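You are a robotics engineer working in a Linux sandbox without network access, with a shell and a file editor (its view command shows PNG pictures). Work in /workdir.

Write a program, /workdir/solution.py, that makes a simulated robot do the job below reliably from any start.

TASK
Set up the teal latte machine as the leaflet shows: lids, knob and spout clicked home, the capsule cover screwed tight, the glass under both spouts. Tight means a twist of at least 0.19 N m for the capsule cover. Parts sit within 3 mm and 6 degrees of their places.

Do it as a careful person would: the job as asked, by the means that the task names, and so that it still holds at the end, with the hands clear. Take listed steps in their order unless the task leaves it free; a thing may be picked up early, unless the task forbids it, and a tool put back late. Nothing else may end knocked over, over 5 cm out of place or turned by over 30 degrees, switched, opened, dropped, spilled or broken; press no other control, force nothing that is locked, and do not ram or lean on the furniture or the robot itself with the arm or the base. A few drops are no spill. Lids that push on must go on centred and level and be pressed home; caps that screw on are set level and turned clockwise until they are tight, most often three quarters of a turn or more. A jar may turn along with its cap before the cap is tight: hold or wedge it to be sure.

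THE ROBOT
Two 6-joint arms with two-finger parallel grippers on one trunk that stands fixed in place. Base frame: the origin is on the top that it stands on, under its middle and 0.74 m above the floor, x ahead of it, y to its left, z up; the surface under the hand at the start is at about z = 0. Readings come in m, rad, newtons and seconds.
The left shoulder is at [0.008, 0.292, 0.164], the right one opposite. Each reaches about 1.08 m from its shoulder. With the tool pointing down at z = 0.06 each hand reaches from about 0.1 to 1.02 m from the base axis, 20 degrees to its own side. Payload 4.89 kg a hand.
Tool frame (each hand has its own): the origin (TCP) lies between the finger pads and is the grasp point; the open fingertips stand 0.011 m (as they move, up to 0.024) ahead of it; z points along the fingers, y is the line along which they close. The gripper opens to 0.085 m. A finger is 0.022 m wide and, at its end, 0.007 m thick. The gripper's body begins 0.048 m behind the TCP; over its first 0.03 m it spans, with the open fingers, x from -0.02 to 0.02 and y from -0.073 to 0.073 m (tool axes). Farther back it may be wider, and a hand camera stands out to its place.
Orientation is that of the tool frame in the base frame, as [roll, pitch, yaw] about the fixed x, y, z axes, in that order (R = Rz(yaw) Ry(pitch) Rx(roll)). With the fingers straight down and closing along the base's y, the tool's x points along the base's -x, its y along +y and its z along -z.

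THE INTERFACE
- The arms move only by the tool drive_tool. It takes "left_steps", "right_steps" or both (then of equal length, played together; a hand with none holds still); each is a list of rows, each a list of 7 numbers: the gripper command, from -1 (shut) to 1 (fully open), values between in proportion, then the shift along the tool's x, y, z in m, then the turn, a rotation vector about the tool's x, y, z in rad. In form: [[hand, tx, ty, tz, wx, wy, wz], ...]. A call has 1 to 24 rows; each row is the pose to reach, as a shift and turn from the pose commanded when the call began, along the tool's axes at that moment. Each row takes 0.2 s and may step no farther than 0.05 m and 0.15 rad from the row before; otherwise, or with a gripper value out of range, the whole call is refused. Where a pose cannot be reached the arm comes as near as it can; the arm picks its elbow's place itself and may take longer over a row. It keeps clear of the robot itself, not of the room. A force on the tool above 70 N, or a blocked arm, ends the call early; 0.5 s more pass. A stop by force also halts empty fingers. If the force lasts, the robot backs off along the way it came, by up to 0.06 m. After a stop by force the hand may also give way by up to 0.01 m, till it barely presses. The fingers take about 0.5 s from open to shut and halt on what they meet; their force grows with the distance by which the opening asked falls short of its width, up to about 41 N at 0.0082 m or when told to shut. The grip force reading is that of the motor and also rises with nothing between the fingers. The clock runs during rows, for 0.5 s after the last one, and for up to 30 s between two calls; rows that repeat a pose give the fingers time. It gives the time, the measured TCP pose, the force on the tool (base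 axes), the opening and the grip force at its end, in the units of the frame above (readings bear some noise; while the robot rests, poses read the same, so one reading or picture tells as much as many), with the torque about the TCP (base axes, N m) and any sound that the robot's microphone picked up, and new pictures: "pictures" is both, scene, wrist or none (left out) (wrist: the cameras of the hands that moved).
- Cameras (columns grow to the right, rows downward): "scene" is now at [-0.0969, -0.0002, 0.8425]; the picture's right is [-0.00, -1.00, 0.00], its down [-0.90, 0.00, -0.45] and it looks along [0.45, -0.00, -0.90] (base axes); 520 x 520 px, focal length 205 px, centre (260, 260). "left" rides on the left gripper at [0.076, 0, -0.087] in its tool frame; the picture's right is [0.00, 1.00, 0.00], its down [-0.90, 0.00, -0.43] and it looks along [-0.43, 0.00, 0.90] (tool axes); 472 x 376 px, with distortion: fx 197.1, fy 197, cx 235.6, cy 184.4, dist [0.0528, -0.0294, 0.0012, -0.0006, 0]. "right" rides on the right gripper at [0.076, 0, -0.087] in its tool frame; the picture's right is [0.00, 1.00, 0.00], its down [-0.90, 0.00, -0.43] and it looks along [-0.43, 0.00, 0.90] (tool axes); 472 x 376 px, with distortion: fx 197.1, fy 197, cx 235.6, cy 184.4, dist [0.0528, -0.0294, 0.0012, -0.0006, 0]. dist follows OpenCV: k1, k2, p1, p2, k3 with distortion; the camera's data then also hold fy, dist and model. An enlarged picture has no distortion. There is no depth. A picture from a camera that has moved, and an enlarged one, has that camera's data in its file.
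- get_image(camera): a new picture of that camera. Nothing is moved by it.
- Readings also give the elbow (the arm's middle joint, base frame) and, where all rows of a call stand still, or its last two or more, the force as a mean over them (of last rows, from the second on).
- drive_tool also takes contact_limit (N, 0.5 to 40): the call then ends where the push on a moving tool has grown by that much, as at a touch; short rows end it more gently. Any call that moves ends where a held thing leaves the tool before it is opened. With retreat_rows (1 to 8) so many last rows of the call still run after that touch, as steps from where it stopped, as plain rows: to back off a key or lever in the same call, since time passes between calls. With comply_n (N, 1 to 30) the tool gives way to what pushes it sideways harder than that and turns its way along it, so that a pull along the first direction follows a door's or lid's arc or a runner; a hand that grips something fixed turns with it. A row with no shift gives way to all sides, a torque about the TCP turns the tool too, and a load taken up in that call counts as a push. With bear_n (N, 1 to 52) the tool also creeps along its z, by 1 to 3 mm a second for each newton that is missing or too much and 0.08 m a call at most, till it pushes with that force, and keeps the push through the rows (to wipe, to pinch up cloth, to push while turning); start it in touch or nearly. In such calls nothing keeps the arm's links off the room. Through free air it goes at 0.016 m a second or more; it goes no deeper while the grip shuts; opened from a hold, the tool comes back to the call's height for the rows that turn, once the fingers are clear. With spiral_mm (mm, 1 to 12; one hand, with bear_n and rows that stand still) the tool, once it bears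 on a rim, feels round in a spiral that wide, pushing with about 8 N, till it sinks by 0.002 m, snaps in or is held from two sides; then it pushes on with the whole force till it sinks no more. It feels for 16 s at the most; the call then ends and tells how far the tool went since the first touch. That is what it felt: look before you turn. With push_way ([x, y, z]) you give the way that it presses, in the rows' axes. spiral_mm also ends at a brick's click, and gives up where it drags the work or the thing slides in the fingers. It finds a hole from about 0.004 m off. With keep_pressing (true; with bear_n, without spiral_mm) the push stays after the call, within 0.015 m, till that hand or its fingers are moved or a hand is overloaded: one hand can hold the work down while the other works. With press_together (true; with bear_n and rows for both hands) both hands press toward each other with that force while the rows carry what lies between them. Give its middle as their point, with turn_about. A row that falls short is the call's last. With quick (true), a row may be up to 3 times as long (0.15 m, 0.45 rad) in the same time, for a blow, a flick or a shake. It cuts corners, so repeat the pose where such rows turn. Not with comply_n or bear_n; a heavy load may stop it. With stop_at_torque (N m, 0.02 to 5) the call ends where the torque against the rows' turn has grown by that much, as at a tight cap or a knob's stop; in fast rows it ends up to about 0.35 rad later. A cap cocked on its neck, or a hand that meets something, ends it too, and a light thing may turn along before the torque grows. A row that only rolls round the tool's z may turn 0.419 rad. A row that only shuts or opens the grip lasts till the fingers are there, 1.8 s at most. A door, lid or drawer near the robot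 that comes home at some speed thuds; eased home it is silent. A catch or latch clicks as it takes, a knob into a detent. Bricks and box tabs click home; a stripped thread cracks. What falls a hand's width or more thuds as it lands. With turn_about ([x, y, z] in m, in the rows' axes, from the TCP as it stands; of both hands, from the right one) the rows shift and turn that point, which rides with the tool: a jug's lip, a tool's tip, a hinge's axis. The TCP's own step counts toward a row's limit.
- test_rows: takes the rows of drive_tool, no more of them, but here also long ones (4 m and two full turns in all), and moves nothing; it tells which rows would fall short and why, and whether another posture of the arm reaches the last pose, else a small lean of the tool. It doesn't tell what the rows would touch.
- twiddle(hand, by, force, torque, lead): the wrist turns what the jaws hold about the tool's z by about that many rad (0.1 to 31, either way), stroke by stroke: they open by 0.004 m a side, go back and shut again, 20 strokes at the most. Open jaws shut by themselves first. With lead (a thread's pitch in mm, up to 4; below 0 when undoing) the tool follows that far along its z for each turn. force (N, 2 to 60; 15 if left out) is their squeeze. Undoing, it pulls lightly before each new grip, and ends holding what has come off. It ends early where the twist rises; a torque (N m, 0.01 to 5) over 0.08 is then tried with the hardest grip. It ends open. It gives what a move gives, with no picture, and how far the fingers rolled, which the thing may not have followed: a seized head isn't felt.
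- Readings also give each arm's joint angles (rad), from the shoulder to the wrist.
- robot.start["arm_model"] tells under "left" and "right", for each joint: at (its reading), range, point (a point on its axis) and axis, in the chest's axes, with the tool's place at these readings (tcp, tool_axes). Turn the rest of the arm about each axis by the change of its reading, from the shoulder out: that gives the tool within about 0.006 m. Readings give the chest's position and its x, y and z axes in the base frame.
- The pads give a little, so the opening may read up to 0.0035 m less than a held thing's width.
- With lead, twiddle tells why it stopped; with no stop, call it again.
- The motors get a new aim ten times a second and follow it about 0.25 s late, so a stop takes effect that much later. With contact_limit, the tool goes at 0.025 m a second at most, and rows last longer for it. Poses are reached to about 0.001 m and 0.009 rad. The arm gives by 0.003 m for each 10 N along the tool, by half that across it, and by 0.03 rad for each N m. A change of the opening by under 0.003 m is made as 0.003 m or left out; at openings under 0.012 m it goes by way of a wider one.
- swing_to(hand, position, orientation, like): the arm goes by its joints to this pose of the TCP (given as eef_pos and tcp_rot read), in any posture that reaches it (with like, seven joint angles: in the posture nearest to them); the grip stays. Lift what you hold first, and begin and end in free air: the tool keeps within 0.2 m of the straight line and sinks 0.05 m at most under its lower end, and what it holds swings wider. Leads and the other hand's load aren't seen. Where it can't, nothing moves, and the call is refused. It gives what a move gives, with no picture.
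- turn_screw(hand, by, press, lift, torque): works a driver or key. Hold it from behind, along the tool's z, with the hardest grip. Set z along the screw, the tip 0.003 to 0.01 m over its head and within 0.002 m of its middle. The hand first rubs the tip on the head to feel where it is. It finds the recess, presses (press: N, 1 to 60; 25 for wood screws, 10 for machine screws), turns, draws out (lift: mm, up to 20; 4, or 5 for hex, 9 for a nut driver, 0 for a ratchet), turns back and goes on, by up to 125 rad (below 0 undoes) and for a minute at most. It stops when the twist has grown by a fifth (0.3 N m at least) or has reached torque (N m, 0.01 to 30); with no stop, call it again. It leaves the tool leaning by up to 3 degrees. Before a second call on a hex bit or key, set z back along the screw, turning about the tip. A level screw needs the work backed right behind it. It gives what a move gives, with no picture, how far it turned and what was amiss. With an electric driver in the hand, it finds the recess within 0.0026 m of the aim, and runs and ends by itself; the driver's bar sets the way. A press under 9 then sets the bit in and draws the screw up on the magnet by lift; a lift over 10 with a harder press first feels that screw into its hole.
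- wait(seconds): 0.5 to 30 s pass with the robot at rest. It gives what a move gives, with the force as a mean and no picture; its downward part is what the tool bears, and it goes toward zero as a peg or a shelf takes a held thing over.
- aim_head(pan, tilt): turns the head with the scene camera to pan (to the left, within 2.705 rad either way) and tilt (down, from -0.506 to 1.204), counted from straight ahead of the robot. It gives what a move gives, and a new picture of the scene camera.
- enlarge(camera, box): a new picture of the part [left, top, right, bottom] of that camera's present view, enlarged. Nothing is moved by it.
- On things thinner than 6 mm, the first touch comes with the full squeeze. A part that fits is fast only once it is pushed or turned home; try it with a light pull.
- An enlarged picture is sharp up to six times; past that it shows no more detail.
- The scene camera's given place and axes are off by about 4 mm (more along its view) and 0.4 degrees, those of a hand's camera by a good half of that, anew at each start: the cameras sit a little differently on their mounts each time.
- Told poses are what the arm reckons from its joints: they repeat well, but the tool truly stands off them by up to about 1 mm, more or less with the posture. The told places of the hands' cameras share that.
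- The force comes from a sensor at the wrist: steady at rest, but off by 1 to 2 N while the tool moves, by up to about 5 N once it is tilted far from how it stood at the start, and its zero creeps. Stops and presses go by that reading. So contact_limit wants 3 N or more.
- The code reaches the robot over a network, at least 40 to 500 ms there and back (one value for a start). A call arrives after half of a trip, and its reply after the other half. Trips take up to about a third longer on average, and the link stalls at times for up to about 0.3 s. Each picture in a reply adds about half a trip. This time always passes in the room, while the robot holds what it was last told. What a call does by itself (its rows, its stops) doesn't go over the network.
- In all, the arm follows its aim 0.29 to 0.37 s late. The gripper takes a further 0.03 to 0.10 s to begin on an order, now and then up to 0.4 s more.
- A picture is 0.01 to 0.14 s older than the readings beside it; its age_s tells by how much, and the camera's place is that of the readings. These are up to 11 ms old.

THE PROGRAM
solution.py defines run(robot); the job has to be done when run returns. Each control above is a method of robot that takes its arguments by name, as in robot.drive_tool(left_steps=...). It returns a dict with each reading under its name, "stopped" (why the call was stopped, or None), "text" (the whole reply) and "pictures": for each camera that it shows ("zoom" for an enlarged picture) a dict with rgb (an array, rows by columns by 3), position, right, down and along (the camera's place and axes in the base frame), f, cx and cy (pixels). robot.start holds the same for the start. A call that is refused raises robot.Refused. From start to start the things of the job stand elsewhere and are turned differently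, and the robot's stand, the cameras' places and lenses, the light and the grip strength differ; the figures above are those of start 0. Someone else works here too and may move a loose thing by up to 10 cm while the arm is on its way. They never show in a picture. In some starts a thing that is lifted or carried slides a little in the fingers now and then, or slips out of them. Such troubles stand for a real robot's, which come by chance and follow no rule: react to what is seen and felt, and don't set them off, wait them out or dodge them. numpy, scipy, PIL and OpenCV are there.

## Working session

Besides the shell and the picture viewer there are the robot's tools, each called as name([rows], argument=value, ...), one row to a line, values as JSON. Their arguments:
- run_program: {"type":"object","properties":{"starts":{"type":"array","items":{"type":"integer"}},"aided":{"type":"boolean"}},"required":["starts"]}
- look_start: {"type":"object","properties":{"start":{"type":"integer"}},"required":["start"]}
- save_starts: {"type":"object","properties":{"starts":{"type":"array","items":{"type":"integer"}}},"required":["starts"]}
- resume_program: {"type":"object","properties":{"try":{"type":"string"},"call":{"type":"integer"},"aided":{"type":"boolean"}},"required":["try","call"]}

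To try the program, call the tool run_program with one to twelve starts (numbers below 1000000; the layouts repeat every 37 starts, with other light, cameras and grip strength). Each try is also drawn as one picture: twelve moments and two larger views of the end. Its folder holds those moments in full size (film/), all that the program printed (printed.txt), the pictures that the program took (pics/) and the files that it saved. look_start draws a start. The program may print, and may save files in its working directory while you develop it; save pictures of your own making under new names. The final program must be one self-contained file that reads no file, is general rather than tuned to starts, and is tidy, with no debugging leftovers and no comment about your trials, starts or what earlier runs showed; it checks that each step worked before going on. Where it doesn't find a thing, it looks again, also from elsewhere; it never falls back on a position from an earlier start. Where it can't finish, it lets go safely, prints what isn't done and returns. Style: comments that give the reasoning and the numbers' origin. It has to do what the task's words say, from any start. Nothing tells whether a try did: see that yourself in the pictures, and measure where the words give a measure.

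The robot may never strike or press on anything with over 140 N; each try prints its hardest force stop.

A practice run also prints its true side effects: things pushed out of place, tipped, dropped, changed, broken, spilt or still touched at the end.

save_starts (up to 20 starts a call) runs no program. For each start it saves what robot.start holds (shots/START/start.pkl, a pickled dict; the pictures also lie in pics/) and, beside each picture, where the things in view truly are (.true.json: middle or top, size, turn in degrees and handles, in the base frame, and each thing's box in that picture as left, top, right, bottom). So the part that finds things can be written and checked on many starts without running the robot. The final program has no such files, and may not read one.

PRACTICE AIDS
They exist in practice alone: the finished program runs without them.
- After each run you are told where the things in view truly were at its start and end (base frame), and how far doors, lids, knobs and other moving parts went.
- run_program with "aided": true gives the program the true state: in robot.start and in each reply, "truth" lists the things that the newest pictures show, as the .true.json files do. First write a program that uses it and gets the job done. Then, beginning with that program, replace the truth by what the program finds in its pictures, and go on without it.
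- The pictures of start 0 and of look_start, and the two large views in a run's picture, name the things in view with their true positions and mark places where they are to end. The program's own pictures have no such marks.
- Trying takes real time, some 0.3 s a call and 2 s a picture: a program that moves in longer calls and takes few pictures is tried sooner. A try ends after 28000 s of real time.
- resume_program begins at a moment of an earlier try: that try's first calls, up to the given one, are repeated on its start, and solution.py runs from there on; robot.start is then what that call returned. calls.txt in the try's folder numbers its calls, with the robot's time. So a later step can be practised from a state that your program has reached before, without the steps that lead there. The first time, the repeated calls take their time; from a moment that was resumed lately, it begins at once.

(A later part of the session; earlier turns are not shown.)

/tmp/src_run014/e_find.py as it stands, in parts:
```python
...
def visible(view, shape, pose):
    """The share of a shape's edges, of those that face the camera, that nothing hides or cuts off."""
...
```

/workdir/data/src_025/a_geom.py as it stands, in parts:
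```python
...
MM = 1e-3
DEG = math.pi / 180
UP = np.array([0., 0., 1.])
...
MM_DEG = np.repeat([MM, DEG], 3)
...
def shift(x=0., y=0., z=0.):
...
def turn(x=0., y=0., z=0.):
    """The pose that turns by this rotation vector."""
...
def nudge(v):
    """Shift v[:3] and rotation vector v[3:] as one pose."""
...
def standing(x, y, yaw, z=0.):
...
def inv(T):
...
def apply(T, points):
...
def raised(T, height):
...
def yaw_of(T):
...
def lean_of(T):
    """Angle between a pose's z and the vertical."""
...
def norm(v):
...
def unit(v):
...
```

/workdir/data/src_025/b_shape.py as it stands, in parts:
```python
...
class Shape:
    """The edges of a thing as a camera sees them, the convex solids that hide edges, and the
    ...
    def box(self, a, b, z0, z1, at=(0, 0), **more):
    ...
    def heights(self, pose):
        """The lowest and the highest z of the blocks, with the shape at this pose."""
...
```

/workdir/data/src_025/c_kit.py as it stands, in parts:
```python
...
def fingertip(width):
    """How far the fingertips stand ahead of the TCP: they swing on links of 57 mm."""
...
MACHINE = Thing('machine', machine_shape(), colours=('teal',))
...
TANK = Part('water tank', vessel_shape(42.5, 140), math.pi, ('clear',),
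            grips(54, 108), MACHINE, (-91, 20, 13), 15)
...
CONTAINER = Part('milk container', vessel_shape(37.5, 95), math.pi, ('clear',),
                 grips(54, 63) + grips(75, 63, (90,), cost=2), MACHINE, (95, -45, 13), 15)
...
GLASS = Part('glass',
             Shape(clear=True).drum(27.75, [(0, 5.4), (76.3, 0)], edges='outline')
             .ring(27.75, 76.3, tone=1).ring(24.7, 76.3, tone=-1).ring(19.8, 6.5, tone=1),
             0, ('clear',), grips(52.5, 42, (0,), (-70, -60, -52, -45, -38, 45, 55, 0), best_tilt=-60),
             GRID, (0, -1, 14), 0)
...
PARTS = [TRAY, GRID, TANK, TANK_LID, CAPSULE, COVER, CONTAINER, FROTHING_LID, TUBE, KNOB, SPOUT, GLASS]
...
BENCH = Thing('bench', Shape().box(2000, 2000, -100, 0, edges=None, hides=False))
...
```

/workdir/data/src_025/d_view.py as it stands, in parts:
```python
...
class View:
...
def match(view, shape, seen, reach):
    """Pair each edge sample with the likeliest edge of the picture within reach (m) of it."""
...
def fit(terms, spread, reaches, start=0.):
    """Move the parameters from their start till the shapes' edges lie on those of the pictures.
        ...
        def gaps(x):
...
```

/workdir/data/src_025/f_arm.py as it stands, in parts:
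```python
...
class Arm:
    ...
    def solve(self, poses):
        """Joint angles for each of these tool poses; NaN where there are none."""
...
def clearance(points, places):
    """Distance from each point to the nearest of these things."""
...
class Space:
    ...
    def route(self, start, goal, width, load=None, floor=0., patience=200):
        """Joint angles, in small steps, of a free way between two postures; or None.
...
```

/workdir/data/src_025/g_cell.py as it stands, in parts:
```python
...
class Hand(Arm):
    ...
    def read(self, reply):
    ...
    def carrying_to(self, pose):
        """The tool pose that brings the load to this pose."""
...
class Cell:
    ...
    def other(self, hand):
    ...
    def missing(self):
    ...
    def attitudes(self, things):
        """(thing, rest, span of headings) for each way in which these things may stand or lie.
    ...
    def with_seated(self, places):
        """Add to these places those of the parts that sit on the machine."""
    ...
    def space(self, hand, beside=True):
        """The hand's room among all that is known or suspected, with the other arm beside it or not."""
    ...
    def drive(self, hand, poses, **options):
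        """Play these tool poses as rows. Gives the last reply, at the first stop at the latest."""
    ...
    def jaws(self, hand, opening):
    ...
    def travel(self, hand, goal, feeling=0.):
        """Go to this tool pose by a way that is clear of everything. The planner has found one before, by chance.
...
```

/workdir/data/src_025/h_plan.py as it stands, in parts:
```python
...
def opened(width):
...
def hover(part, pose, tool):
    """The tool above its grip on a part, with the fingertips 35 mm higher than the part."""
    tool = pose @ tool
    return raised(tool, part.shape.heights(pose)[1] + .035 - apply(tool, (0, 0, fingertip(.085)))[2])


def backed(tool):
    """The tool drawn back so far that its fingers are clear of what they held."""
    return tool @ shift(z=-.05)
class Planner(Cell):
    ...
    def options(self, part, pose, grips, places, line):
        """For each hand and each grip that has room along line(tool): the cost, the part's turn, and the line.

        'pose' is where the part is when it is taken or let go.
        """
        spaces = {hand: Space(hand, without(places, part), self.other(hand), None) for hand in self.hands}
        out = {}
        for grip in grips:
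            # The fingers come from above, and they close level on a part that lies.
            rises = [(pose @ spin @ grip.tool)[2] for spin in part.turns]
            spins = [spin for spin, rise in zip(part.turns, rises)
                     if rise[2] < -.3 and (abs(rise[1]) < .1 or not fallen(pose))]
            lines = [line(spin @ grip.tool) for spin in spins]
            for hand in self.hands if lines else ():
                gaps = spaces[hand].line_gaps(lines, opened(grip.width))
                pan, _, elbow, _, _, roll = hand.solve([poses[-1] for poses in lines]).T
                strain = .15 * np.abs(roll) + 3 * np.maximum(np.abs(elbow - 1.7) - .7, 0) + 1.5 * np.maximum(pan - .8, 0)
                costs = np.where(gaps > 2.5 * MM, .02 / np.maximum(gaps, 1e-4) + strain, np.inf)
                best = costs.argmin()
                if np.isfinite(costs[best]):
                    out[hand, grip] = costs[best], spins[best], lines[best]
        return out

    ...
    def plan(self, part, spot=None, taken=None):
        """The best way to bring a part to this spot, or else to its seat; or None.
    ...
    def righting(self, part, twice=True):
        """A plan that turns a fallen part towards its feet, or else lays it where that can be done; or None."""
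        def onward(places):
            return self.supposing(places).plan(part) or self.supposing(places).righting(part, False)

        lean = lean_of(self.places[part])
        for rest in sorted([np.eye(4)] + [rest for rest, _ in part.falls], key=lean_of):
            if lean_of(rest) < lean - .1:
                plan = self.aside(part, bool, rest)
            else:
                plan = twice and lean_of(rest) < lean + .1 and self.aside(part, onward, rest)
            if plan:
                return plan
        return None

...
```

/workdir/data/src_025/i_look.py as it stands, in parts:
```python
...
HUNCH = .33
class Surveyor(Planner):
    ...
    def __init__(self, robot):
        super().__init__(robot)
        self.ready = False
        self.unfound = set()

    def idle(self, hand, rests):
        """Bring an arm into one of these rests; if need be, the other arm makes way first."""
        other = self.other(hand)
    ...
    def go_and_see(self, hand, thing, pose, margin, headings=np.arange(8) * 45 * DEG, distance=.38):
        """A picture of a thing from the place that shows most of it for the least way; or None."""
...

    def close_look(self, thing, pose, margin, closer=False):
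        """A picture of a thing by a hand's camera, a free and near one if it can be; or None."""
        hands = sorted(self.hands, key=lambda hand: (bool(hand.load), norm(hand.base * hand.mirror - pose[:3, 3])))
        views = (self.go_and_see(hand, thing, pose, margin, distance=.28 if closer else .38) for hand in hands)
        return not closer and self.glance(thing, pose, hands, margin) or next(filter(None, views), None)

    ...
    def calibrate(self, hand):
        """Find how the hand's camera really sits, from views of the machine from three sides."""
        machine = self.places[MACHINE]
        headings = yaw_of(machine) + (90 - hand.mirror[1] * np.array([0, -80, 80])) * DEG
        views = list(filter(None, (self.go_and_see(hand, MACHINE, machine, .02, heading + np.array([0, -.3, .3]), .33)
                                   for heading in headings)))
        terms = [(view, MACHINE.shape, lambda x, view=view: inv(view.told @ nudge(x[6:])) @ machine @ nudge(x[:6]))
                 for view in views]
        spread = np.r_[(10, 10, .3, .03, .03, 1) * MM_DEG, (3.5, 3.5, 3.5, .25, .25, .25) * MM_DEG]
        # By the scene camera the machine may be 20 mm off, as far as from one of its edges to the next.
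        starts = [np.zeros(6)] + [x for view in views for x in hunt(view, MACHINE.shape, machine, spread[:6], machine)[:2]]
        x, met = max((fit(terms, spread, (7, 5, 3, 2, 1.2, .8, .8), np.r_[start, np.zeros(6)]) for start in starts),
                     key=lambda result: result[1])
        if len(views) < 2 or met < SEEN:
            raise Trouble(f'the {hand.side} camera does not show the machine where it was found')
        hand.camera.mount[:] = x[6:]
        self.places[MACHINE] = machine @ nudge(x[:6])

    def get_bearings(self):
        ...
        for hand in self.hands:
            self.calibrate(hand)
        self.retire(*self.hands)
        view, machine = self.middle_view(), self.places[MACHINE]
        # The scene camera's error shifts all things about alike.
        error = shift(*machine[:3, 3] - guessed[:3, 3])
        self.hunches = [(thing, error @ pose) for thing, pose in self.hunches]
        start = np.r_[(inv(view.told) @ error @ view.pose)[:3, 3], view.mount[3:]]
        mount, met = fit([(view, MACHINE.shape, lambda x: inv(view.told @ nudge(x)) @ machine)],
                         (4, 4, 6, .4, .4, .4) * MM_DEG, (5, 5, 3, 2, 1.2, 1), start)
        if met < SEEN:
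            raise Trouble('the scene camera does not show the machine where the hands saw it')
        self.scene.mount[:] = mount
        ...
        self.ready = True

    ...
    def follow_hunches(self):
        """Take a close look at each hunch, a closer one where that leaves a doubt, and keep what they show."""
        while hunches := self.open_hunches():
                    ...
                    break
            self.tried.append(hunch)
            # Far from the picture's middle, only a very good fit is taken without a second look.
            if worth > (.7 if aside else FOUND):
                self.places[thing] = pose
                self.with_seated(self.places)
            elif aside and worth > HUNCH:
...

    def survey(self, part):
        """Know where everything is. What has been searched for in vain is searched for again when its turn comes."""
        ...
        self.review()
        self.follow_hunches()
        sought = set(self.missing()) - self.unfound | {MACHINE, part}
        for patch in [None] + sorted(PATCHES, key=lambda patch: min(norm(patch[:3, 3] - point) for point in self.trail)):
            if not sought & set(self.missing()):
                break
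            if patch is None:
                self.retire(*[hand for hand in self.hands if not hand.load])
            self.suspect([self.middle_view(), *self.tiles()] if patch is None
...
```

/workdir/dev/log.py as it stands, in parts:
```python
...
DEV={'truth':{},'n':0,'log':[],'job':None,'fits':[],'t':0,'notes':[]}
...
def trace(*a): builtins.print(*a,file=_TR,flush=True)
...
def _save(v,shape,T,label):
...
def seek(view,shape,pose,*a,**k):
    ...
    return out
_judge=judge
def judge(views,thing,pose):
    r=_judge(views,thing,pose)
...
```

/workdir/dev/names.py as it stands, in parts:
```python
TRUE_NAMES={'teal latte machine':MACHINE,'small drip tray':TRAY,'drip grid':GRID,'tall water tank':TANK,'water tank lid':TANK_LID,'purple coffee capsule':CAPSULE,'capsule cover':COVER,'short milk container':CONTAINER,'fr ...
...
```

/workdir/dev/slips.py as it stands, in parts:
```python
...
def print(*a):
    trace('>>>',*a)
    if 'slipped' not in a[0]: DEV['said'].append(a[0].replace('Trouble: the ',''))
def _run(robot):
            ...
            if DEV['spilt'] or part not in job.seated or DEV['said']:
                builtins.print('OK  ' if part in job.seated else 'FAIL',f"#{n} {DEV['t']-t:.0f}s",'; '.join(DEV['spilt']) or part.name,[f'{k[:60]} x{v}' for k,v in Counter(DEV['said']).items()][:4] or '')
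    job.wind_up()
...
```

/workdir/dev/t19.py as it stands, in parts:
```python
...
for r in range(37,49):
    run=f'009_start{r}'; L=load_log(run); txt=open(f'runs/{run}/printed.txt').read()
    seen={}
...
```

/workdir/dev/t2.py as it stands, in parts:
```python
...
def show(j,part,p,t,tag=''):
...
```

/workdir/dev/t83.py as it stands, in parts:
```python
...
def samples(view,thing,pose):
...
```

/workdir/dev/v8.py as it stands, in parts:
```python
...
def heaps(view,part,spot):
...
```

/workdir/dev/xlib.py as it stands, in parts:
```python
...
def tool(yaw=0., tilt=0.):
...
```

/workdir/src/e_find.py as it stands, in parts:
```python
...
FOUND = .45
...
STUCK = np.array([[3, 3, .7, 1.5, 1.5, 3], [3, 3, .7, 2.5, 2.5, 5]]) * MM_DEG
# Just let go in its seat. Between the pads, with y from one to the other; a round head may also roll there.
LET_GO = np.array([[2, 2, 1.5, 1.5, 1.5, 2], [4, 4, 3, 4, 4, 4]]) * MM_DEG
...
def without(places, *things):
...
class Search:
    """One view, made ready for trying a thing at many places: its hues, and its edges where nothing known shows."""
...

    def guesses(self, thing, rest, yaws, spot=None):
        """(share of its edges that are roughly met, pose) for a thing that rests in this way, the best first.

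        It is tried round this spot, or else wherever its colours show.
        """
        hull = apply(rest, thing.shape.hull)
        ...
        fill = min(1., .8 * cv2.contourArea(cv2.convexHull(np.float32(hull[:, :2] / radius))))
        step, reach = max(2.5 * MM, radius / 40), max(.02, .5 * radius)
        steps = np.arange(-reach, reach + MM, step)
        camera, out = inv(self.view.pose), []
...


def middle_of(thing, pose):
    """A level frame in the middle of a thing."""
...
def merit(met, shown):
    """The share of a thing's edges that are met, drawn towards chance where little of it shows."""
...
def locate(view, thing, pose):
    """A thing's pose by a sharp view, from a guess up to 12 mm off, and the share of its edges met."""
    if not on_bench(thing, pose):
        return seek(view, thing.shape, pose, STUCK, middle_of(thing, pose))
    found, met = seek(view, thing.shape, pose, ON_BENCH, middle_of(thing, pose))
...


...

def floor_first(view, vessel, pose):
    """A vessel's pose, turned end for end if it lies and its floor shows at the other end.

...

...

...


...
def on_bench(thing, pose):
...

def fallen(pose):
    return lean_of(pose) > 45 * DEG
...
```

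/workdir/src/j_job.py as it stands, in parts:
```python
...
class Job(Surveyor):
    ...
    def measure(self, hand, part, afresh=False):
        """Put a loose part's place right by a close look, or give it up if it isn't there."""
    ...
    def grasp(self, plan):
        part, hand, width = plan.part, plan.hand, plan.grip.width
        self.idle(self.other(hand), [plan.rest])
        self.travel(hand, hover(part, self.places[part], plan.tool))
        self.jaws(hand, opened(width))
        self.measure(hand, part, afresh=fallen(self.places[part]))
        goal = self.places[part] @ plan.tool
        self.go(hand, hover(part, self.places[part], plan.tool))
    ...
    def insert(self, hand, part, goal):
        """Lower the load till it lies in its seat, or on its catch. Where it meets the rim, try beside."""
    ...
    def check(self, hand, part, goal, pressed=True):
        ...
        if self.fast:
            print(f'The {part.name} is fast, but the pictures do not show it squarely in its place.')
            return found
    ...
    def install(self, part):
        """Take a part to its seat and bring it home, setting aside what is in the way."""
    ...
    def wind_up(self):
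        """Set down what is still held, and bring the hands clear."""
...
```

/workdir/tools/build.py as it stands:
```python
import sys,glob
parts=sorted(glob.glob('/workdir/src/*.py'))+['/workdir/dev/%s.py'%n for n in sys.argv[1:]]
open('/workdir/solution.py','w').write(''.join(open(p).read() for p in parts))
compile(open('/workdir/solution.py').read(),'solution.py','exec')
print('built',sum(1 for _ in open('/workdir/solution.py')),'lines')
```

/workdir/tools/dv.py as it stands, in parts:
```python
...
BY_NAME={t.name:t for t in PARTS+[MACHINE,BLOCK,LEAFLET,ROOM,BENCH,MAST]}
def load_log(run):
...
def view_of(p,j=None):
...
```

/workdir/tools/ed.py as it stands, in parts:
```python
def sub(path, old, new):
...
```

View /workdir/pics/m.png

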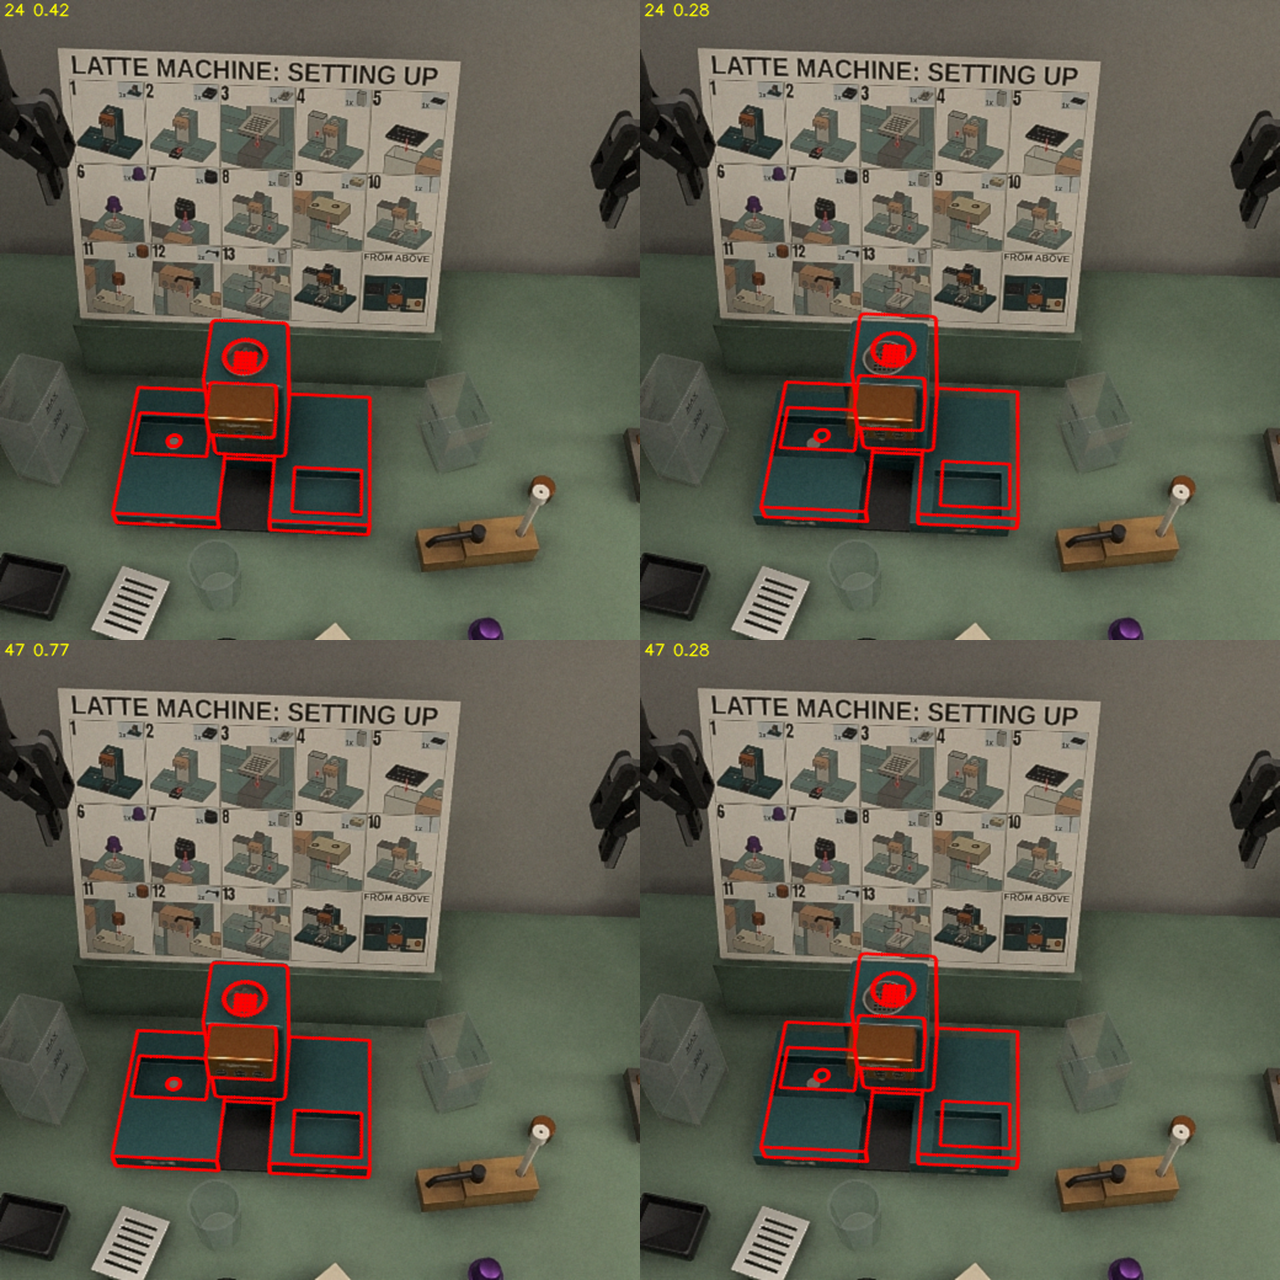

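```bash
cd /workdir && python3 - <<'E'
import sys; sys.path.insert(0,'tools')
from ed import *
sub('src/i_look.py','''        mount, met = fit([(view, MACHINE.shape, lambda x: inv(view.told @ nudge(x)) @ machine)],
                         (4, 4, 6, .4, .4, .4) * MM_DEG, (5, 5, 3, 2, 1.2, 1), start)
''','''        terms = [(view, MACHINE.shape, lambda x: inv(view.told @ nudge(x)) @ machine)]
        # The base has edges only 4 mm apart, so the fit is also begun a little to each side.
        spread = (4, 4, 6, .4, .4, .4) * MM_DEG
        mount, met = max((fit(terms, spread, (5, 5, 3, 2, 1.2, 1), start + side * step)
                          for step in np.diag(spread)[:3] for side in (-1, 0, 1)), key=lambda result: result[1])
''')
E
cat > /tmp/t.py <<'E'
exec(open('/workdir/tools/dv.py').read())
import time
L=load_log('025_start265'); ims=[]
S=[p for p in L if p['cam']=='scene' and p['stage']=='get_bearings']
g=np.array([392.2,89.81,0])*1e-3
for p in S[1::2]:
    j,h,view=view_of(p); machine=j.places[MACHINE]
    error=shift(*machine[:3,3]-g); t0=time.time()
    start=np.r_[(inv(view.told)@error@view.pose)[:3,3],view.mount[3:]]
    terms = [(view, MACHINE.shape, lambda x: inv(view.told @ nudge(x)) @ machine)]
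    spread = (4, 4, 6, .4, .4, .4) * MM_DEG
    print([round(fit(terms, spread, (5, 5, 3, 2, 1.2, 1), start + side * step)[1],2) for step in np.diag(spread)[:3] for side in (-1, 0, 1)],time.time()-t0)
E
python3 /tmp/t.py
```

```text
[0.38, 0.42, 0.35, 0.76, 0.42, 0.46, 0.38, 0.42, 0.76] 0.5082390308380127
[0.41, 0.77, 0.36, 0.77, 0.77, 0.46, 0.41, 0.77, 0.77] 0.5012626647949219
```

```bash
cd /workdir && grep -h "^OK\|^FAIL" runs/02[0234]*/printed.txt | wc -l; for r in 020 022 023 024; do echo == $r $(grep -h "^OK" runs/$r*/printed.txt | grep -c "from z") ok; grep -H "^FAIL" runs/$r*/printed.txt | sed 's/runs\///; s/\/printed.txt//' | cut -c1-210; done; echo; grep -h "^OK" runs/02[0234]*/printed.txt | grep "from z" | grep -v "foot -\?[0-3] " | cut -c1-120
```

```text
27
== 020 0 ok
== 022 0 ok
== 023 0 ok
== 024 16 ok
024_start49:FAIL #192 116s water tank from z354 -> [425, 282, 60] foot 0 tilt 76 
024_start49:FAIL #407 137s suction tube from z237 -> [241, -204, 69] foot 6 tilt 3 
024_start51:FAIL #544 441s frothing lid from z167 -> [478, -93, 43] foot 28 tilt 180 ['frothing lid is nowhere to be seen. x2']
024_start51:FAIL #745 524s glass from z217 -> [-9176, -1890, -60713] foot -60766 tilt 44 ['glass is nowhere to be seen. x3']
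024_start53:FAIL #433 690s milk container from z146 -> [346, -180, 52] foot -1 tilt 67 ['milk container is nowhere to be seen. x3']
024_start54:FAIL #143 477s water tank from z192 -> [418, 144, 98] foot 28 tilt 0 ['water tank is nowhere to be seen. x3']
024_start54:FAIL #569 333s suction tube from z282 -> [303, -239, 69] foot 6 tilt 5 
024_start55:FAIL #321 5465s tank lid ['tank lid does not go into its seat. x12', 'tank lid does not sit in its place. x2', 'tank lid does not show where it was. x1']
024_start55:FAIL #4950 162s milk spout from z225 -> [134, -346, 6] foot -4 tilt 90 
024_start59:FAIL #526 7191s frothing lid from z161 -> [382, -143, 15] foot 0 tilt 0 ['TRUTH MOVED froth knob [0.323, -0.133, 0.011] -> [0.286, -0. x1', 'frothing lid does not go into its seat. x14']

OK   #5080 241s glass from z267 -> [395, 486, 25] foot -14 tilt 86 
```

```bash
cd /workdir && grep -l "from z" runs/*/printed.txt | cut -d/ -f2 | cut -c1-3 | uniq -c; grep -h "landed" runs/*/trace.txt | sed 's/.*landed //' | python3 -c "
import sys,re,collections
C=collections.defaultdict(list)
for l in sys.stdin:
    m=re.match(r'(.*) from z(\d+) -> \[(.*)\] foot (-?\d+) tilt (\d+)',l)
    if m: C[m[1]].append((int(m[4]),int(m[5])))
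    else: print(l.strip())
for k,v in C.items(): print(k,len(v),sorted(v))
"
```

```text
      6 024
water tank 4 [(0, 0), (0, 76), (0, 90), (28, 0)]
suction tube 2 [(6, 3), (6, 5)]
tank lid 2 [(0, 0), (0, 0)]
capsule 1 [(0, 0)]
capsule cover 2 [(0, 0), (0, 180)]
milk container 3 [(-1, 67), (0, 0), (0, 90)]
frothing lid 2 [(0, 0), (28, 180)]
glass 3 [(-60766, 44), (-14, 86), (0, 0)]
drip tray 2 [(0, 0), (0, 0)]
drip grid 2 [(0, 0), (0, 0)]
froth knob 1 [(0, 0)]
milk spout 1 [(-4, 90)]
```

```bash
cd /workdir && cat dev/t50.py dev/cases1.py; timeout 500 python3 dev/t50.py 4 "water tank" 2>&1 | tail -30
```

```text
__name__='x'
exec(open('/workdir/dev/t2.py').read())
def drop(j,part,rest,r):
    a,b=j.places[part][:2,3],j.places[MACHINE][:2,3]
    for _ in range(1000):
        xy=a+(b-a)*r.uniform(0,1)+r.normal(0,.04,2)
        T=standing(*xy,r.uniform(0,6.28))@rest
        if clearance(apply(T,part.shape.hull),without(j.places,part,BENCH)).min()>.004 and xy[0]>.1: return T
names=sys.argv[2].split(','); N=int(sys.argv[1])
for part in PARTS:
  if not any(n in part.name for n in names): continue
  for k,(rest,_) in enumerate(part.falls):
    res=[]
    if round(lean_of(rest)/DEG) in (75,98) or (len(sys.argv)>3 and lean_of(rest)<2): continue
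    for seed in range(N):
        r=np.random.default_rng(seed*100+k); i=(seed*5+k)%12
        j=Job(Fake(0)); j.places.update(true_places(layout(i).values()))
        if part not in j.places: j.places[part]=standing(.3,.3,0)
        for q in PARTS[:PARTS.index(part)]: j.places[q]=j.places[q.host]@q.seat; j.seated.append(q)
        for h in j.hands: h.joints=j.rests(h)[0]
        j.places[part]=T0=drop(j,part,rest,r); j.dropped.add(part); t=time.time(); notes=[]
        gap=clearance(apply(T0,part.shape.hull),without(j.places,part,BENCH)).min()
        for _ in range(7):
            p=j.plan(part) or j.detour(part)
            if not p: notes.append('NONE'); break
            G=goal_of(j,p); j.other(p.hand).joints=p.rest; p.hand.joints=p.hand.solve(backed(G@p.tool))[0]; j.places[p.part]={75:standing(*G[:2,3],yaw_of(G)),98:standing(*G[:2,3],yaw_of(G)+r.uniform(0,6))@SPOUT.falls[r.integers(2)][0]}.get(round(lean_of(G)/DEG),G)
            if p.spot is None: notes.append('seat'); break
            notes.append(f'{lean_of(G)/DEG:.0f}' if p.part is part else p.part.name)
        else: notes.append('LOOP')
        res.append(f"{'>'.join(notes)}({gap*1e3:.0f}mm {time.time()-t:.0f}s)")
    print(f'{part.name:14s} fall {k} lean {lean_of(rest)/DEG:.0f}:',*res,flush=True)
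MILK=[CONTAINER,FROTHING_LID,TUBE,KNOB,SPOUT]
SIDE,HEAD=(0,90,0),(0,180,0)
CASES={0:(MILK,{KNOB:[SIDE],SPOUT:[(90,0,4.3)]}),
 1:([CAPSULE,COVER],{CAPSULE:[(0,105.7,0)],COVER:[(0,90,45)]}),
 2:(MILK[:2]+[SPOUT],{FROTHING_LID:[SIDE],SPOUT:60}),
 3:(MILK,{KNOB:[SIDE,HEAD],SPOUT:[(-90,0,-4.3)]}),
 4:([CAPSULE,COVER],{CAPSULE:[(0,105.7,0),HEAD],COVER:[(0,90,90),(0,150,90)]}),
 5:([TRAY,GRID,GLASS],{GLASS:[(0,86,0)],TRAY:[(90,0,0)]}),
 6:([TANK,TANK_LID,CONTAINER],{TANK_LID:[(112,0,0)],CONTAINER:[SIDE]}),
 7:([TRAY,GRID,GLASS],{GLASS:[(0,86,0),HEAD],GRID:[(105,0,0)]}),
 8:(MILK,{FROTHING_LID:[SIDE,(180,0,0)],TUBE:60,SPOUT:60}),
 9:([TRAY,TANK,TANK_LID],{TRAY:[(90,0,0),(180,0,0)],TANK:[SIDE],TANK_LID:80}),
}
water tank     fall 0 lean 90: NONE(29mm 0s) NONE(11mm 0s) NONE(9mm 0s) NONE(59mm 0s)
water tank     fall 1 lean 90: 90>seat(36mm 3s) 90>seat(20mm 3s) seat(10mm 0s) 90>seat(58mm 3s)
water tank     fall 2 lean 180: 90>NONE(30mm 4s) 180>90>NONE(40mm 7s) 90>seat(31mm 2s) 90>NONE(46mm 4s)
```

```bash
cd /workdir && for f in runs/0{0,1,2}*/printed.txt; do d=$(dirname $f); if grep -q "slipped" $f && ! grep -q "SPILL" $d/trace.txt 2>/dev/null; then echo "$(basename $d): $(grep -h slipped $f | sed 's/Trouble: the //; s/ has slipped out of the fingers.//' | tr '\n' ' ') => $(grep -h 'set up\|Not fitted' $f | cut -c1-60)"; fi; done
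```

```text
009_start38: the froth knob  => 
013_start74: #172 tank lid #294 tank lid  => #884 Not fitted: tank lid, capsule, capsule cover, milk cont
013_start84: #155 tank lid  => #376 Not fitted: frothing lid, suction tube, froth knob, mil
014_start74: #453 capsule  => #796 The latte machine is set up.
014_start80: #188 tank lid  => #449 The latte machine is set up.
014_start81: #380 frothing lid  => #496 Not fitted: suction tube, froth knob, milk spout, glass
014_start82: #404 froth knob  => #2182 Not fitted: froth knob, milk spout, glass.
016_start151: #362 froth knob #581 milk spout #931 milk spout #993 milk spout #1048 milk spout  => #1162 Not fitted: ['milk spout']
016_start153: #434 drip tray #620 drip tray #685 drip tray  => #687 Not fitted: ['drip tray', 'drip grid', 'glass']
016_start155: #58 drip tray #424 drip tray #504 while laying: the drip grid has slipped out of the fingers  => #709 Not fitted: ['drip grid', 'glass']
017_start191: #408 capsule cover  => #661 The latte machine is set up.
017_start193: #111 drip tray #187 drip tray  => #688 The latte machine is set up.
017_start194: #303 milk container  => #527 The latte machine is set up.
017_start196: #91 capsule cover  => #553 The latte machine is set up.
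020_start232: #61 milk container #90 milk container  => #342 Not fitted: ['milk container', 'frothing lid', 'suction
021_start19: #121 drip grid #219 tank lid #250 tank lid  => #587 The latte machine is set up.
021_start22: #277 capsule #316 capsule  => #522 Not fitted: capsule, capsule cover, milk container, fro
021_start23: #163 drip grid  => #663 The latte machine is set up.
025_start260: #149 drip grid  => #579 The latte machine is set up.
025_start262: #261 capsule  => #568 The latte machine is set up.
025_start263: #254 tank lid  => #621 The latte machine is set up.
025_start266: #68 drip tray  => #573 The latte machine is set up.
025_start267: #395 frothing lid  => #594 The latte machine is set up.
025_start269: #128 drip grid  => #562 The latte machine is set up.
```

```bash
cd /workdir && python3 - <<'E'
import sys; sys.path.insert(0,'tools')
from ed import *
# --- finding
sub('src/e_find.py','''# Just let go in its seat.''','''# Leaning on something, by a guess that is made in steps of 12 degrees.
HEAPED = np.array([[3, 3, 3, 3, 3, 3], [4, 4, 5, 6, 6, 4]]) * MM_DEG
# Just let go in its seat.''')
sub('src/e_find.py','''    def guesses(self, thing, rest, yaws, spot=None):
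        """(share of its edges that are roughly met, pose) for a thing that rests in this way, the best first.

        It is tried round this spot, or else wherever its colours show.
        """''','''    def guesses(self, thing, rest, yaws, spot=None, reach=.02):
        """(share of its edges that are roughly met, pose) for a thing that rests in this way, the best first.

        It is tried within reach of this spot, or else of wherever its colours show.
        """''')
sub('src/e_find.py','''        step, reach = max(2.5 * MM, radius / 40), max(.02, .5 * radius)
''','''        step, reach = max(2.5 * MM, radius / 40, reach / 18), max(reach, .5 * radius)
''')
sub('src/e_find.py','''    if not on_bench(thing, pose):
        return seek(view, thing.shape, pose, STUCK''','''    if not lies_flat(thing, pose):
        return seek(view, thing.shape, pose, STUCK''')
sub('src/e_find.py','''def floor_first(''','''def heaps(part):
    """The rests of a part that lies on the machine's base, 28 mm up, or that leans on something."""
    for rest, _ in part.rests + part.falls:
        yield raised(rest, .028)
        for lean, axis in itertools.product((12, -12, 24, -24, 36, -36), np.eye(3)[:2]):
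            pose = turn(*axis * lean * DEG) @ rest
            yield raised(pose, -part.shape.heights(pose)[0])


def rummage(views, part, hunch):
    """(merit, pose) for a fallen part within 60 mm of this pose, even if something holds it off the bench.

    With so many attitudes to choose from, one picture always offers a wrong one that fits. Several have to agree.
    """
    def gap(pose):
        return clearance(apply(pose, part.shape.samples[::4, :3]), without(views[0].places, BENCH)).min()

    def agreed(pose, ray):
        about = middle_of(part, pose)
        terms = [(view, part.shape, lambda x, seen=inv(view.pose) @ about: seen @ nudge(x) @ inv(about) @ pose)
                 for view in views]
        # How far off it lies along its first line of sight is the least certain.
        x, met = max((fit(terms, HEAPED[1], (6, 4, 3, 2, 1.2, .8, .8), np.r_[ray * depth, 0, 0, 0])
                      for depth in (-.012, 0, .012)), key=lambda result: result[1])
        pose = about @ nudge(x) @ inv(about) @ pose
        return merit(met, sum(visible(view, part.shape, pose) ** 2 for view in views) / 2), pose

    found = [agreed(hunch, UP)]
    for view in views[:2]:
        bare = copy.copy(view)
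        bare.places = {}
        search, spot = Search(bare), middle_of(part, hunch)[:3, 3]
        guesses = [guess for rest in heaps(part) for guess in search.guesses(part, rest, (0, 2 * math.pi), spot, .06)]
        for _, pose in sorted((guess for guess in guesses if abs(gap(guess[1])) < .011), key=lambda guess: -guess[0])[:6]:
            pose, _ = seek(view, part.shape, pose, HEAPED, middle_of(part, pose), 0)
            found.append(agreed(pose, unit(pose[:3, 3] - view.pose[:3, 3])))
    possible = [(worth, pose) for worth, pose in found if gap(pose) > -6 * MM and part.shape.heights(pose)[0] > -4 * MM]
    worth, pose = max(possible, key=lambda result: result[0] - .03 * fallen(result[1]), default=(0, hunch))
    return worth, floor_first(views[0], part, pose) if part in (TANK, CONTAINER) else pose


def floor_first(''')
sub('src/e_find.py','''def fallen(pose):''','''def lies_flat(thing, pose):
    """Whether a thing rests on the bench alone, in one of its own attitudes."""
    return on_bench(thing, pose) and any(norm(pose[2, :3] - rest[2, :3]) < .06 for rest, _ in thing.rests + thing.falls)


def fallen(pose):''')
# --- planning
sub('src/h_plan.py','''    tool = pose @ tool
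    return raised(tool, part.shape.heights(pose)[1] + .035 - apply(tool, (0, 0, fingertip(.085)))[2])
''','''    tool = pose @ tool
    # The way down runs along the pads, which stand aslant on a part that leans.
    way = UP - tool[2, 1] * tool[:3, 1]
    height = part.shape.heights(pose)[1] + .035 - apply(tool, (0, 0, fingertip(.085)))[2]
    return shift(*way * height / way[2]) @ tool
''')
sub('src/h_plan.py','''        out = {}
        for grip in grips:
            # The fingers come from above, and they close level on a part that lies.
            rises = [(pose @ spin @ grip.tool)[2] for spin in part.turns]
            spins = [spin for spin, rise in zip(part.turns, rises)
                     if rise[2] < -.3 and (abs(rise[1]) < .1 or not fallen(pose))]
''','''        # The fingers come from above, and they close level on a part that has fallen flat.
        out, slope = {}, .1 if fallen(pose) and lies_flat(part, pose) else .6
        for grip in grips:
            rises = [(pose @ spin @ grip.tool)[2] for spin in part.turns]
            spins = [spin for spin, rise in zip(part.turns, rises) if rise[2] < -.3 and abs(rise[1]) < slope]
''')
sub('src/h_plan.py','''twice and lean_of(rest) < lean + .1 and''','''twice and lean_of(rest) < max(lean, 90 * DEG) + .1 and''')
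sub('src/j_job.py','''afresh=fallen(self.places[part]))''','''afresh=fallen(plan_pose) and lies_flat(part, plan_pose))''')
sub('src/j_job.py','''        part, hand, width = plan.part, plan.hand, plan.grip.width
        self.idle(self.other(hand), [plan.rest])
        self.travel(hand, hover(part, self.places[part], plan.tool))
        self.jaws(hand, opened(width))
        self.measure(hand, part, afresh=fallen(plan_pose) and lies_flat(part, plan_pose))
''','''        part, hand, width, pose = plan.part, plan.hand, plan.grip.width, self.places[plan.part]
        self.idle(self.other(hand), [plan.rest])
        self.travel(hand, hover(part, pose, plan.tool))
        self.jaws(hand, opened(width))
        self.measure(hand, part, afresh=fallen(pose) and lies_flat(part, pose))
''')
# --- surveying
sub('src/i_look.py','''    def close_look(self, thing, pose, margin, closer=False):
        """A picture of a thing by a hand's camera, a free and near one if it can be; or None."""
        hands = sorted(self.hands, key=lambda hand: (bool(hand.load), norm(hand.base * hand.mirror - pose[:3, 3])))
''','''    def handiest(self, pose):
        """The hands, a free and near one first."""
        return sorted(self.hands, key=lambda hand: (bool(hand.load), norm(hand.base * hand.mirror - pose[:3, 3])))

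    def look_round(self, hand, thing, pose, margin):
        """Pictures of a thing from three sides, the machine's front among them, as far as the hand gets there."""
        headings = yaw_of(self.places[MACHINE]) + (90 - hand.mirror[1] * np.array([0, -80, 80])) * DEG
        return list(filter(None, (self.go_and_see(hand, thing, pose, margin, heading + np.array([0, -.3, .3]), .33)
                                  for heading in headings)))

    def close_look(self, thing, pose, margin, closer=False):
        """A picture of a thing by a hand's camera; or None."""
        hands = self.handiest(pose)
''')
sub('src/i_look.py','''        headings = yaw_of(machine) + (90 - hand.mirror[1] * np.array([0, -80, 80])) * DEG
        views = list(filter(None, (self.go_and_see(hand, MACHINE, machine, .02, heading + np.array([0, -.3, .3]), .33)
                                   for heading in headings)))
''','''        views = self.look_round(hand, MACHINE, machine, .02)
''')
sub('src/i_look.py','''            self.tried.append(hunch)
''','''            self.tried.append(hunch)
            # A part that has fallen next to something and fits none of its attitudes well may be held up by it.
            if thing in self.dropped and worth < .55 and self.dig_out(thing, pose if worth > HUNCH else hunch[1]):
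                continue
''')
sub('src/i_look.py','''    def survey(self, part):''','''    def dig_out(self, part, pose):
        """Look from several sides for a part that may lean or lie on something here. Tells whether it was found."""
        middle, others = middle_of(part, pose)[:3, 3], self.with_seated(without(self.places, BENCH))
        if (part not in PARTS or MACHINE not in others or clearance(apply(pose, part.shape.hull), others).min() > .03
                or any(norm(middle - spot) < .035 for spot in self.dug)):
            return False
        self.dug.append(middle)
        views = []
        for hand in self.handiest(pose):
            views += self.look_round(hand, part, pose, .06) if len(views) < 2 else []
        for view in views:
            view.places = others
        worth, pose = rummage(views, part, pose) if len(views) > 1 else (0, pose)
        if worth > FOUND:
            self.places[part] = pose
        return worth > FOUND

    def survey(self, part):''')
sub('src/i_look.py','''            self.follow_hunches()
        self.hunches, self.tried, self.unfound = [], [], set(self.missing())
''','''            self.follow_hunches()
            # What lies on the machine's base doesn't stand out in the pictures of the bench.
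            for x, y in itertools.product((-.095, .095), (-.045, .045)) if patch is None else ():
                if part in self.dropped and part in self.missing() and MACHINE in self.places:
                    self.dig_out(part, self.places[MACHINE] @ shift(x, y, .028))
        self.hunches, self.tried, self.dug, self.unfound = [], [], [], set(self.missing())
''')
sub('src/i_look.py','''        self.unfound = set()
''','''        self.unfound = set()
        # Where a fallen part has been looked for from several sides.
        self.dug = []
''')
E
cat > dev/heap.py <<'E'

import random as _random
_R=_random.Random()
_put0=Job.put
def _put_and_drop(self,plan):
    part,hand=plan.part,plan.hand
    if part in DEV['doom']:
        DEV['doom'].remove(part)
        self.idle(self.other(hand),[plan.rest])
        M=self.places[MACHINE]
        for _ in range(60):
            side=_R.choice((-1,1))
            if _R.random()<.35: x,y=side*_R.uniform(.06,.12),_R.uniform(-.07,.07)
            elif _R.random()<.6: x,y=side*(.143+_R.uniform(-.4,.5)*part.radius),_R.uniform(-.07,.07)
            else: x,y=side*_R.uniform(.05,.13),-.085-_R.uniform(-.4,.5)*part.radius
            spot=M@standing(x,y,_R.uniform(0,6.28),.028+_R.uniform(.005,.03))
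            if clearance(apply(spot,part.shape.hull),without(self.places,BENCH)).min()<.004: continue
            q=hand.solve(hand.carrying_to(spot))[0]
            if self.space(hand).gaps(q,hand.width+.012,hand.load)[0]>.004 and self.route(hand,q) is not None:
                self.travel(hand,hand.carrying_to(spot))
                r=self.robot.drive_tool(**{hand.side+'_steps':[[min(.085,hand.width+.012)/.0425-1,0,0,0,0,0,0]]*6})
                hand.read(r)
                trace(f"#{DEV['n']} == SPILL {part.name} at {x*1e3:.0f} {y*1e3:.0f}")
                try: self.drive(hand,[hand.pose]*3)
                finally:
                    tr=[t for c in ('scene',hand.side) for t in self.robot.get_image(camera=c).get('truth') or [] if TRUE_NAMES.get(t['name']) is part]
                    DEV['spilt'].append(f"{part.name} -> "+(f"{np.round(apply(inv(M),tr[0]['centre'])*1e3).astype(int).tolist()} foot {tr[0]['foot_top_z'][0]*1e3:.0f} tilt {tr[0]['tilt']}" if tr else '?'))
                    trace('    landed',DEV['spilt'][-1])
                break
    return _put0(self,plan)
Job.put=_put_and_drop
def print(*a):
    trace('>>>',*a)
    if 'slipped' not in a[0]: DEV['said'].append(a[0].replace('Trouble: the ',''))
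def _run(robot):
    _R.seed(int(robot.start['pictures']['scene']['rgb'].sum()))
    DEV['doom']={p for p in PARTS if _R.random()<RATE and p is not GLASS}
    job=Job(robot)
    for part in PARTS:
        if part.host is MACHINE or part.host in job.seated:
            DEV['spilt']=[]; DEV['said']=[]; n,t=DEV['n'],DEV['t']
            try: job.install(part)
            except Trouble as trouble: job.wind_up()
            except Exception:
                trace(traceback.format_exc()); builtins.print(traceback.format_exc()[-500:]); job.wind_up()
            job.failures[MACHINE]=0
            if DEV['spilt'] or part not in job.seated or DEV['said']:
                builtins.print('OK  ' if part in job.seated else 'FAIL',f"#{n} {DEV['t']-t:.0f}s",'; '.join(DEV['spilt']) or part.name,[f'{k[:60]} x{v}' for k,v in Counter(DEV['said']).items()][:4] or '')
            if part not in job.seated and part not in job.places: break
    job.wind_up()
RATE=.8
E
python3 - <<'E'
import sys; sys.path.insert(0,'/workdir/tools')
from ed import *
sub('/workdir/dev/log.py','_judge=judge\n','''_rum=rummage
def rummage(views,part,hunch):
    t0=_time.process_time(); m,T=out=_rum(views,part,hunch)
    tr=[t for t in DEV['truth'].values() if TRUE_NAMES.get(t['name']) is part]
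    off=f"off {(apply(T,(0,0,part.height/2))-tr[0]['centre'])*1e3} true tilt {tr[0]['tilt']}" if tr else ''
    trace(f"    #{DEV['n']} rummage {part.name} {len(views)} views at {hunch[:3,3]*1e3} -> {m:.2f} lean {lean_of(T)/DEG:.0f} {off} {_time.process_time()-t0:.0f} s")
    DEV['log'][-1]['rummage']=(len(views),part.name,hunch)
    _save(views[0],part.shape,T,f"rum {part.name} {m:.2f}")
    return out
_judge=judge
''')
E
cat > dev/v9.py <<'E'
exec(open('/workdir/tools/dv.py').read())
import time
def apart(a,b,c): return math.acos(min(1,unit(a.pose[:3,3]-c)@unit(b.pose[:3,3]-c)))/DEG
for run,(name,t,ps) in pickle.load(open('data/propped.pkl','rb')).items():
    part=BY_NAME[name]; V=[]
    for p in ps:
        j,h,v=view_of(p); v.places=j.with_seated(without(v.places,part,BENCH)); v.n=p['n']; v.cam=p['cam']; V.append(v)
    c=np.array(t['centre'])
    for a in [v for v in V if v.cam!='scene'][:4:3]:
        b=max(V,key=lambda b:min(apart(a,b,c),35)*visible(b,Shape().box(30,30,-30,30),shift(*c))+b.f/norm(b.pose[:3,3]-c)/200)
        t0=time.time(); w,P=rummage([a,b],part,standing(c[0]+.03,c[1]-.025,0))
        print(run,name,a.n,b.n,b.cam,f"{w:.2f} lean {lean_of(P)/DEG:.0f} true {t['tilt']} off {norm(apply(P,(0,0,part.height/2))-c)*1e3:.0f} {time.time()-t0:.0f}s",flush=True)
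E
timeout 570 python3 dev/v9.py
```

```text
024_start49 water tank 250 244 scene 0.70 lean 76 true 76 off 1 36s
024_start49 water tank 236 244 scene 0.70 lean 76 true 76 off 1 39s
024_start53 milk container 549 553 right 0.41 lean 66 true 67 off 1 29s
024_start53 milk container 478 553 right 0.48 lean 67 true 67 off 2 28s
020_start232 milk container 195 208 right 0.58 lean 108 true 68 off 4 27s
020_start232 milk container 191 208 right 0.59 lean 107 true 68 off 4 27s
024_start51 frothing lid 590 585 scene 0.28 lean 61 true 180 off 12 31s
024_start51 frothing lid 663 585 scene 0.37 lean 88 true 180 off 43 32s
024_start54 water tank 189 198 scene 0.69 lean 0 true 0 off 1 37s
024_start54 water tank 201 198 scene 0.66 lean 0 true 0 off 1 34s
```

```bash
cd /workdir && python3 tools/build.py names log heap
```

```text
built 2713 lines
```

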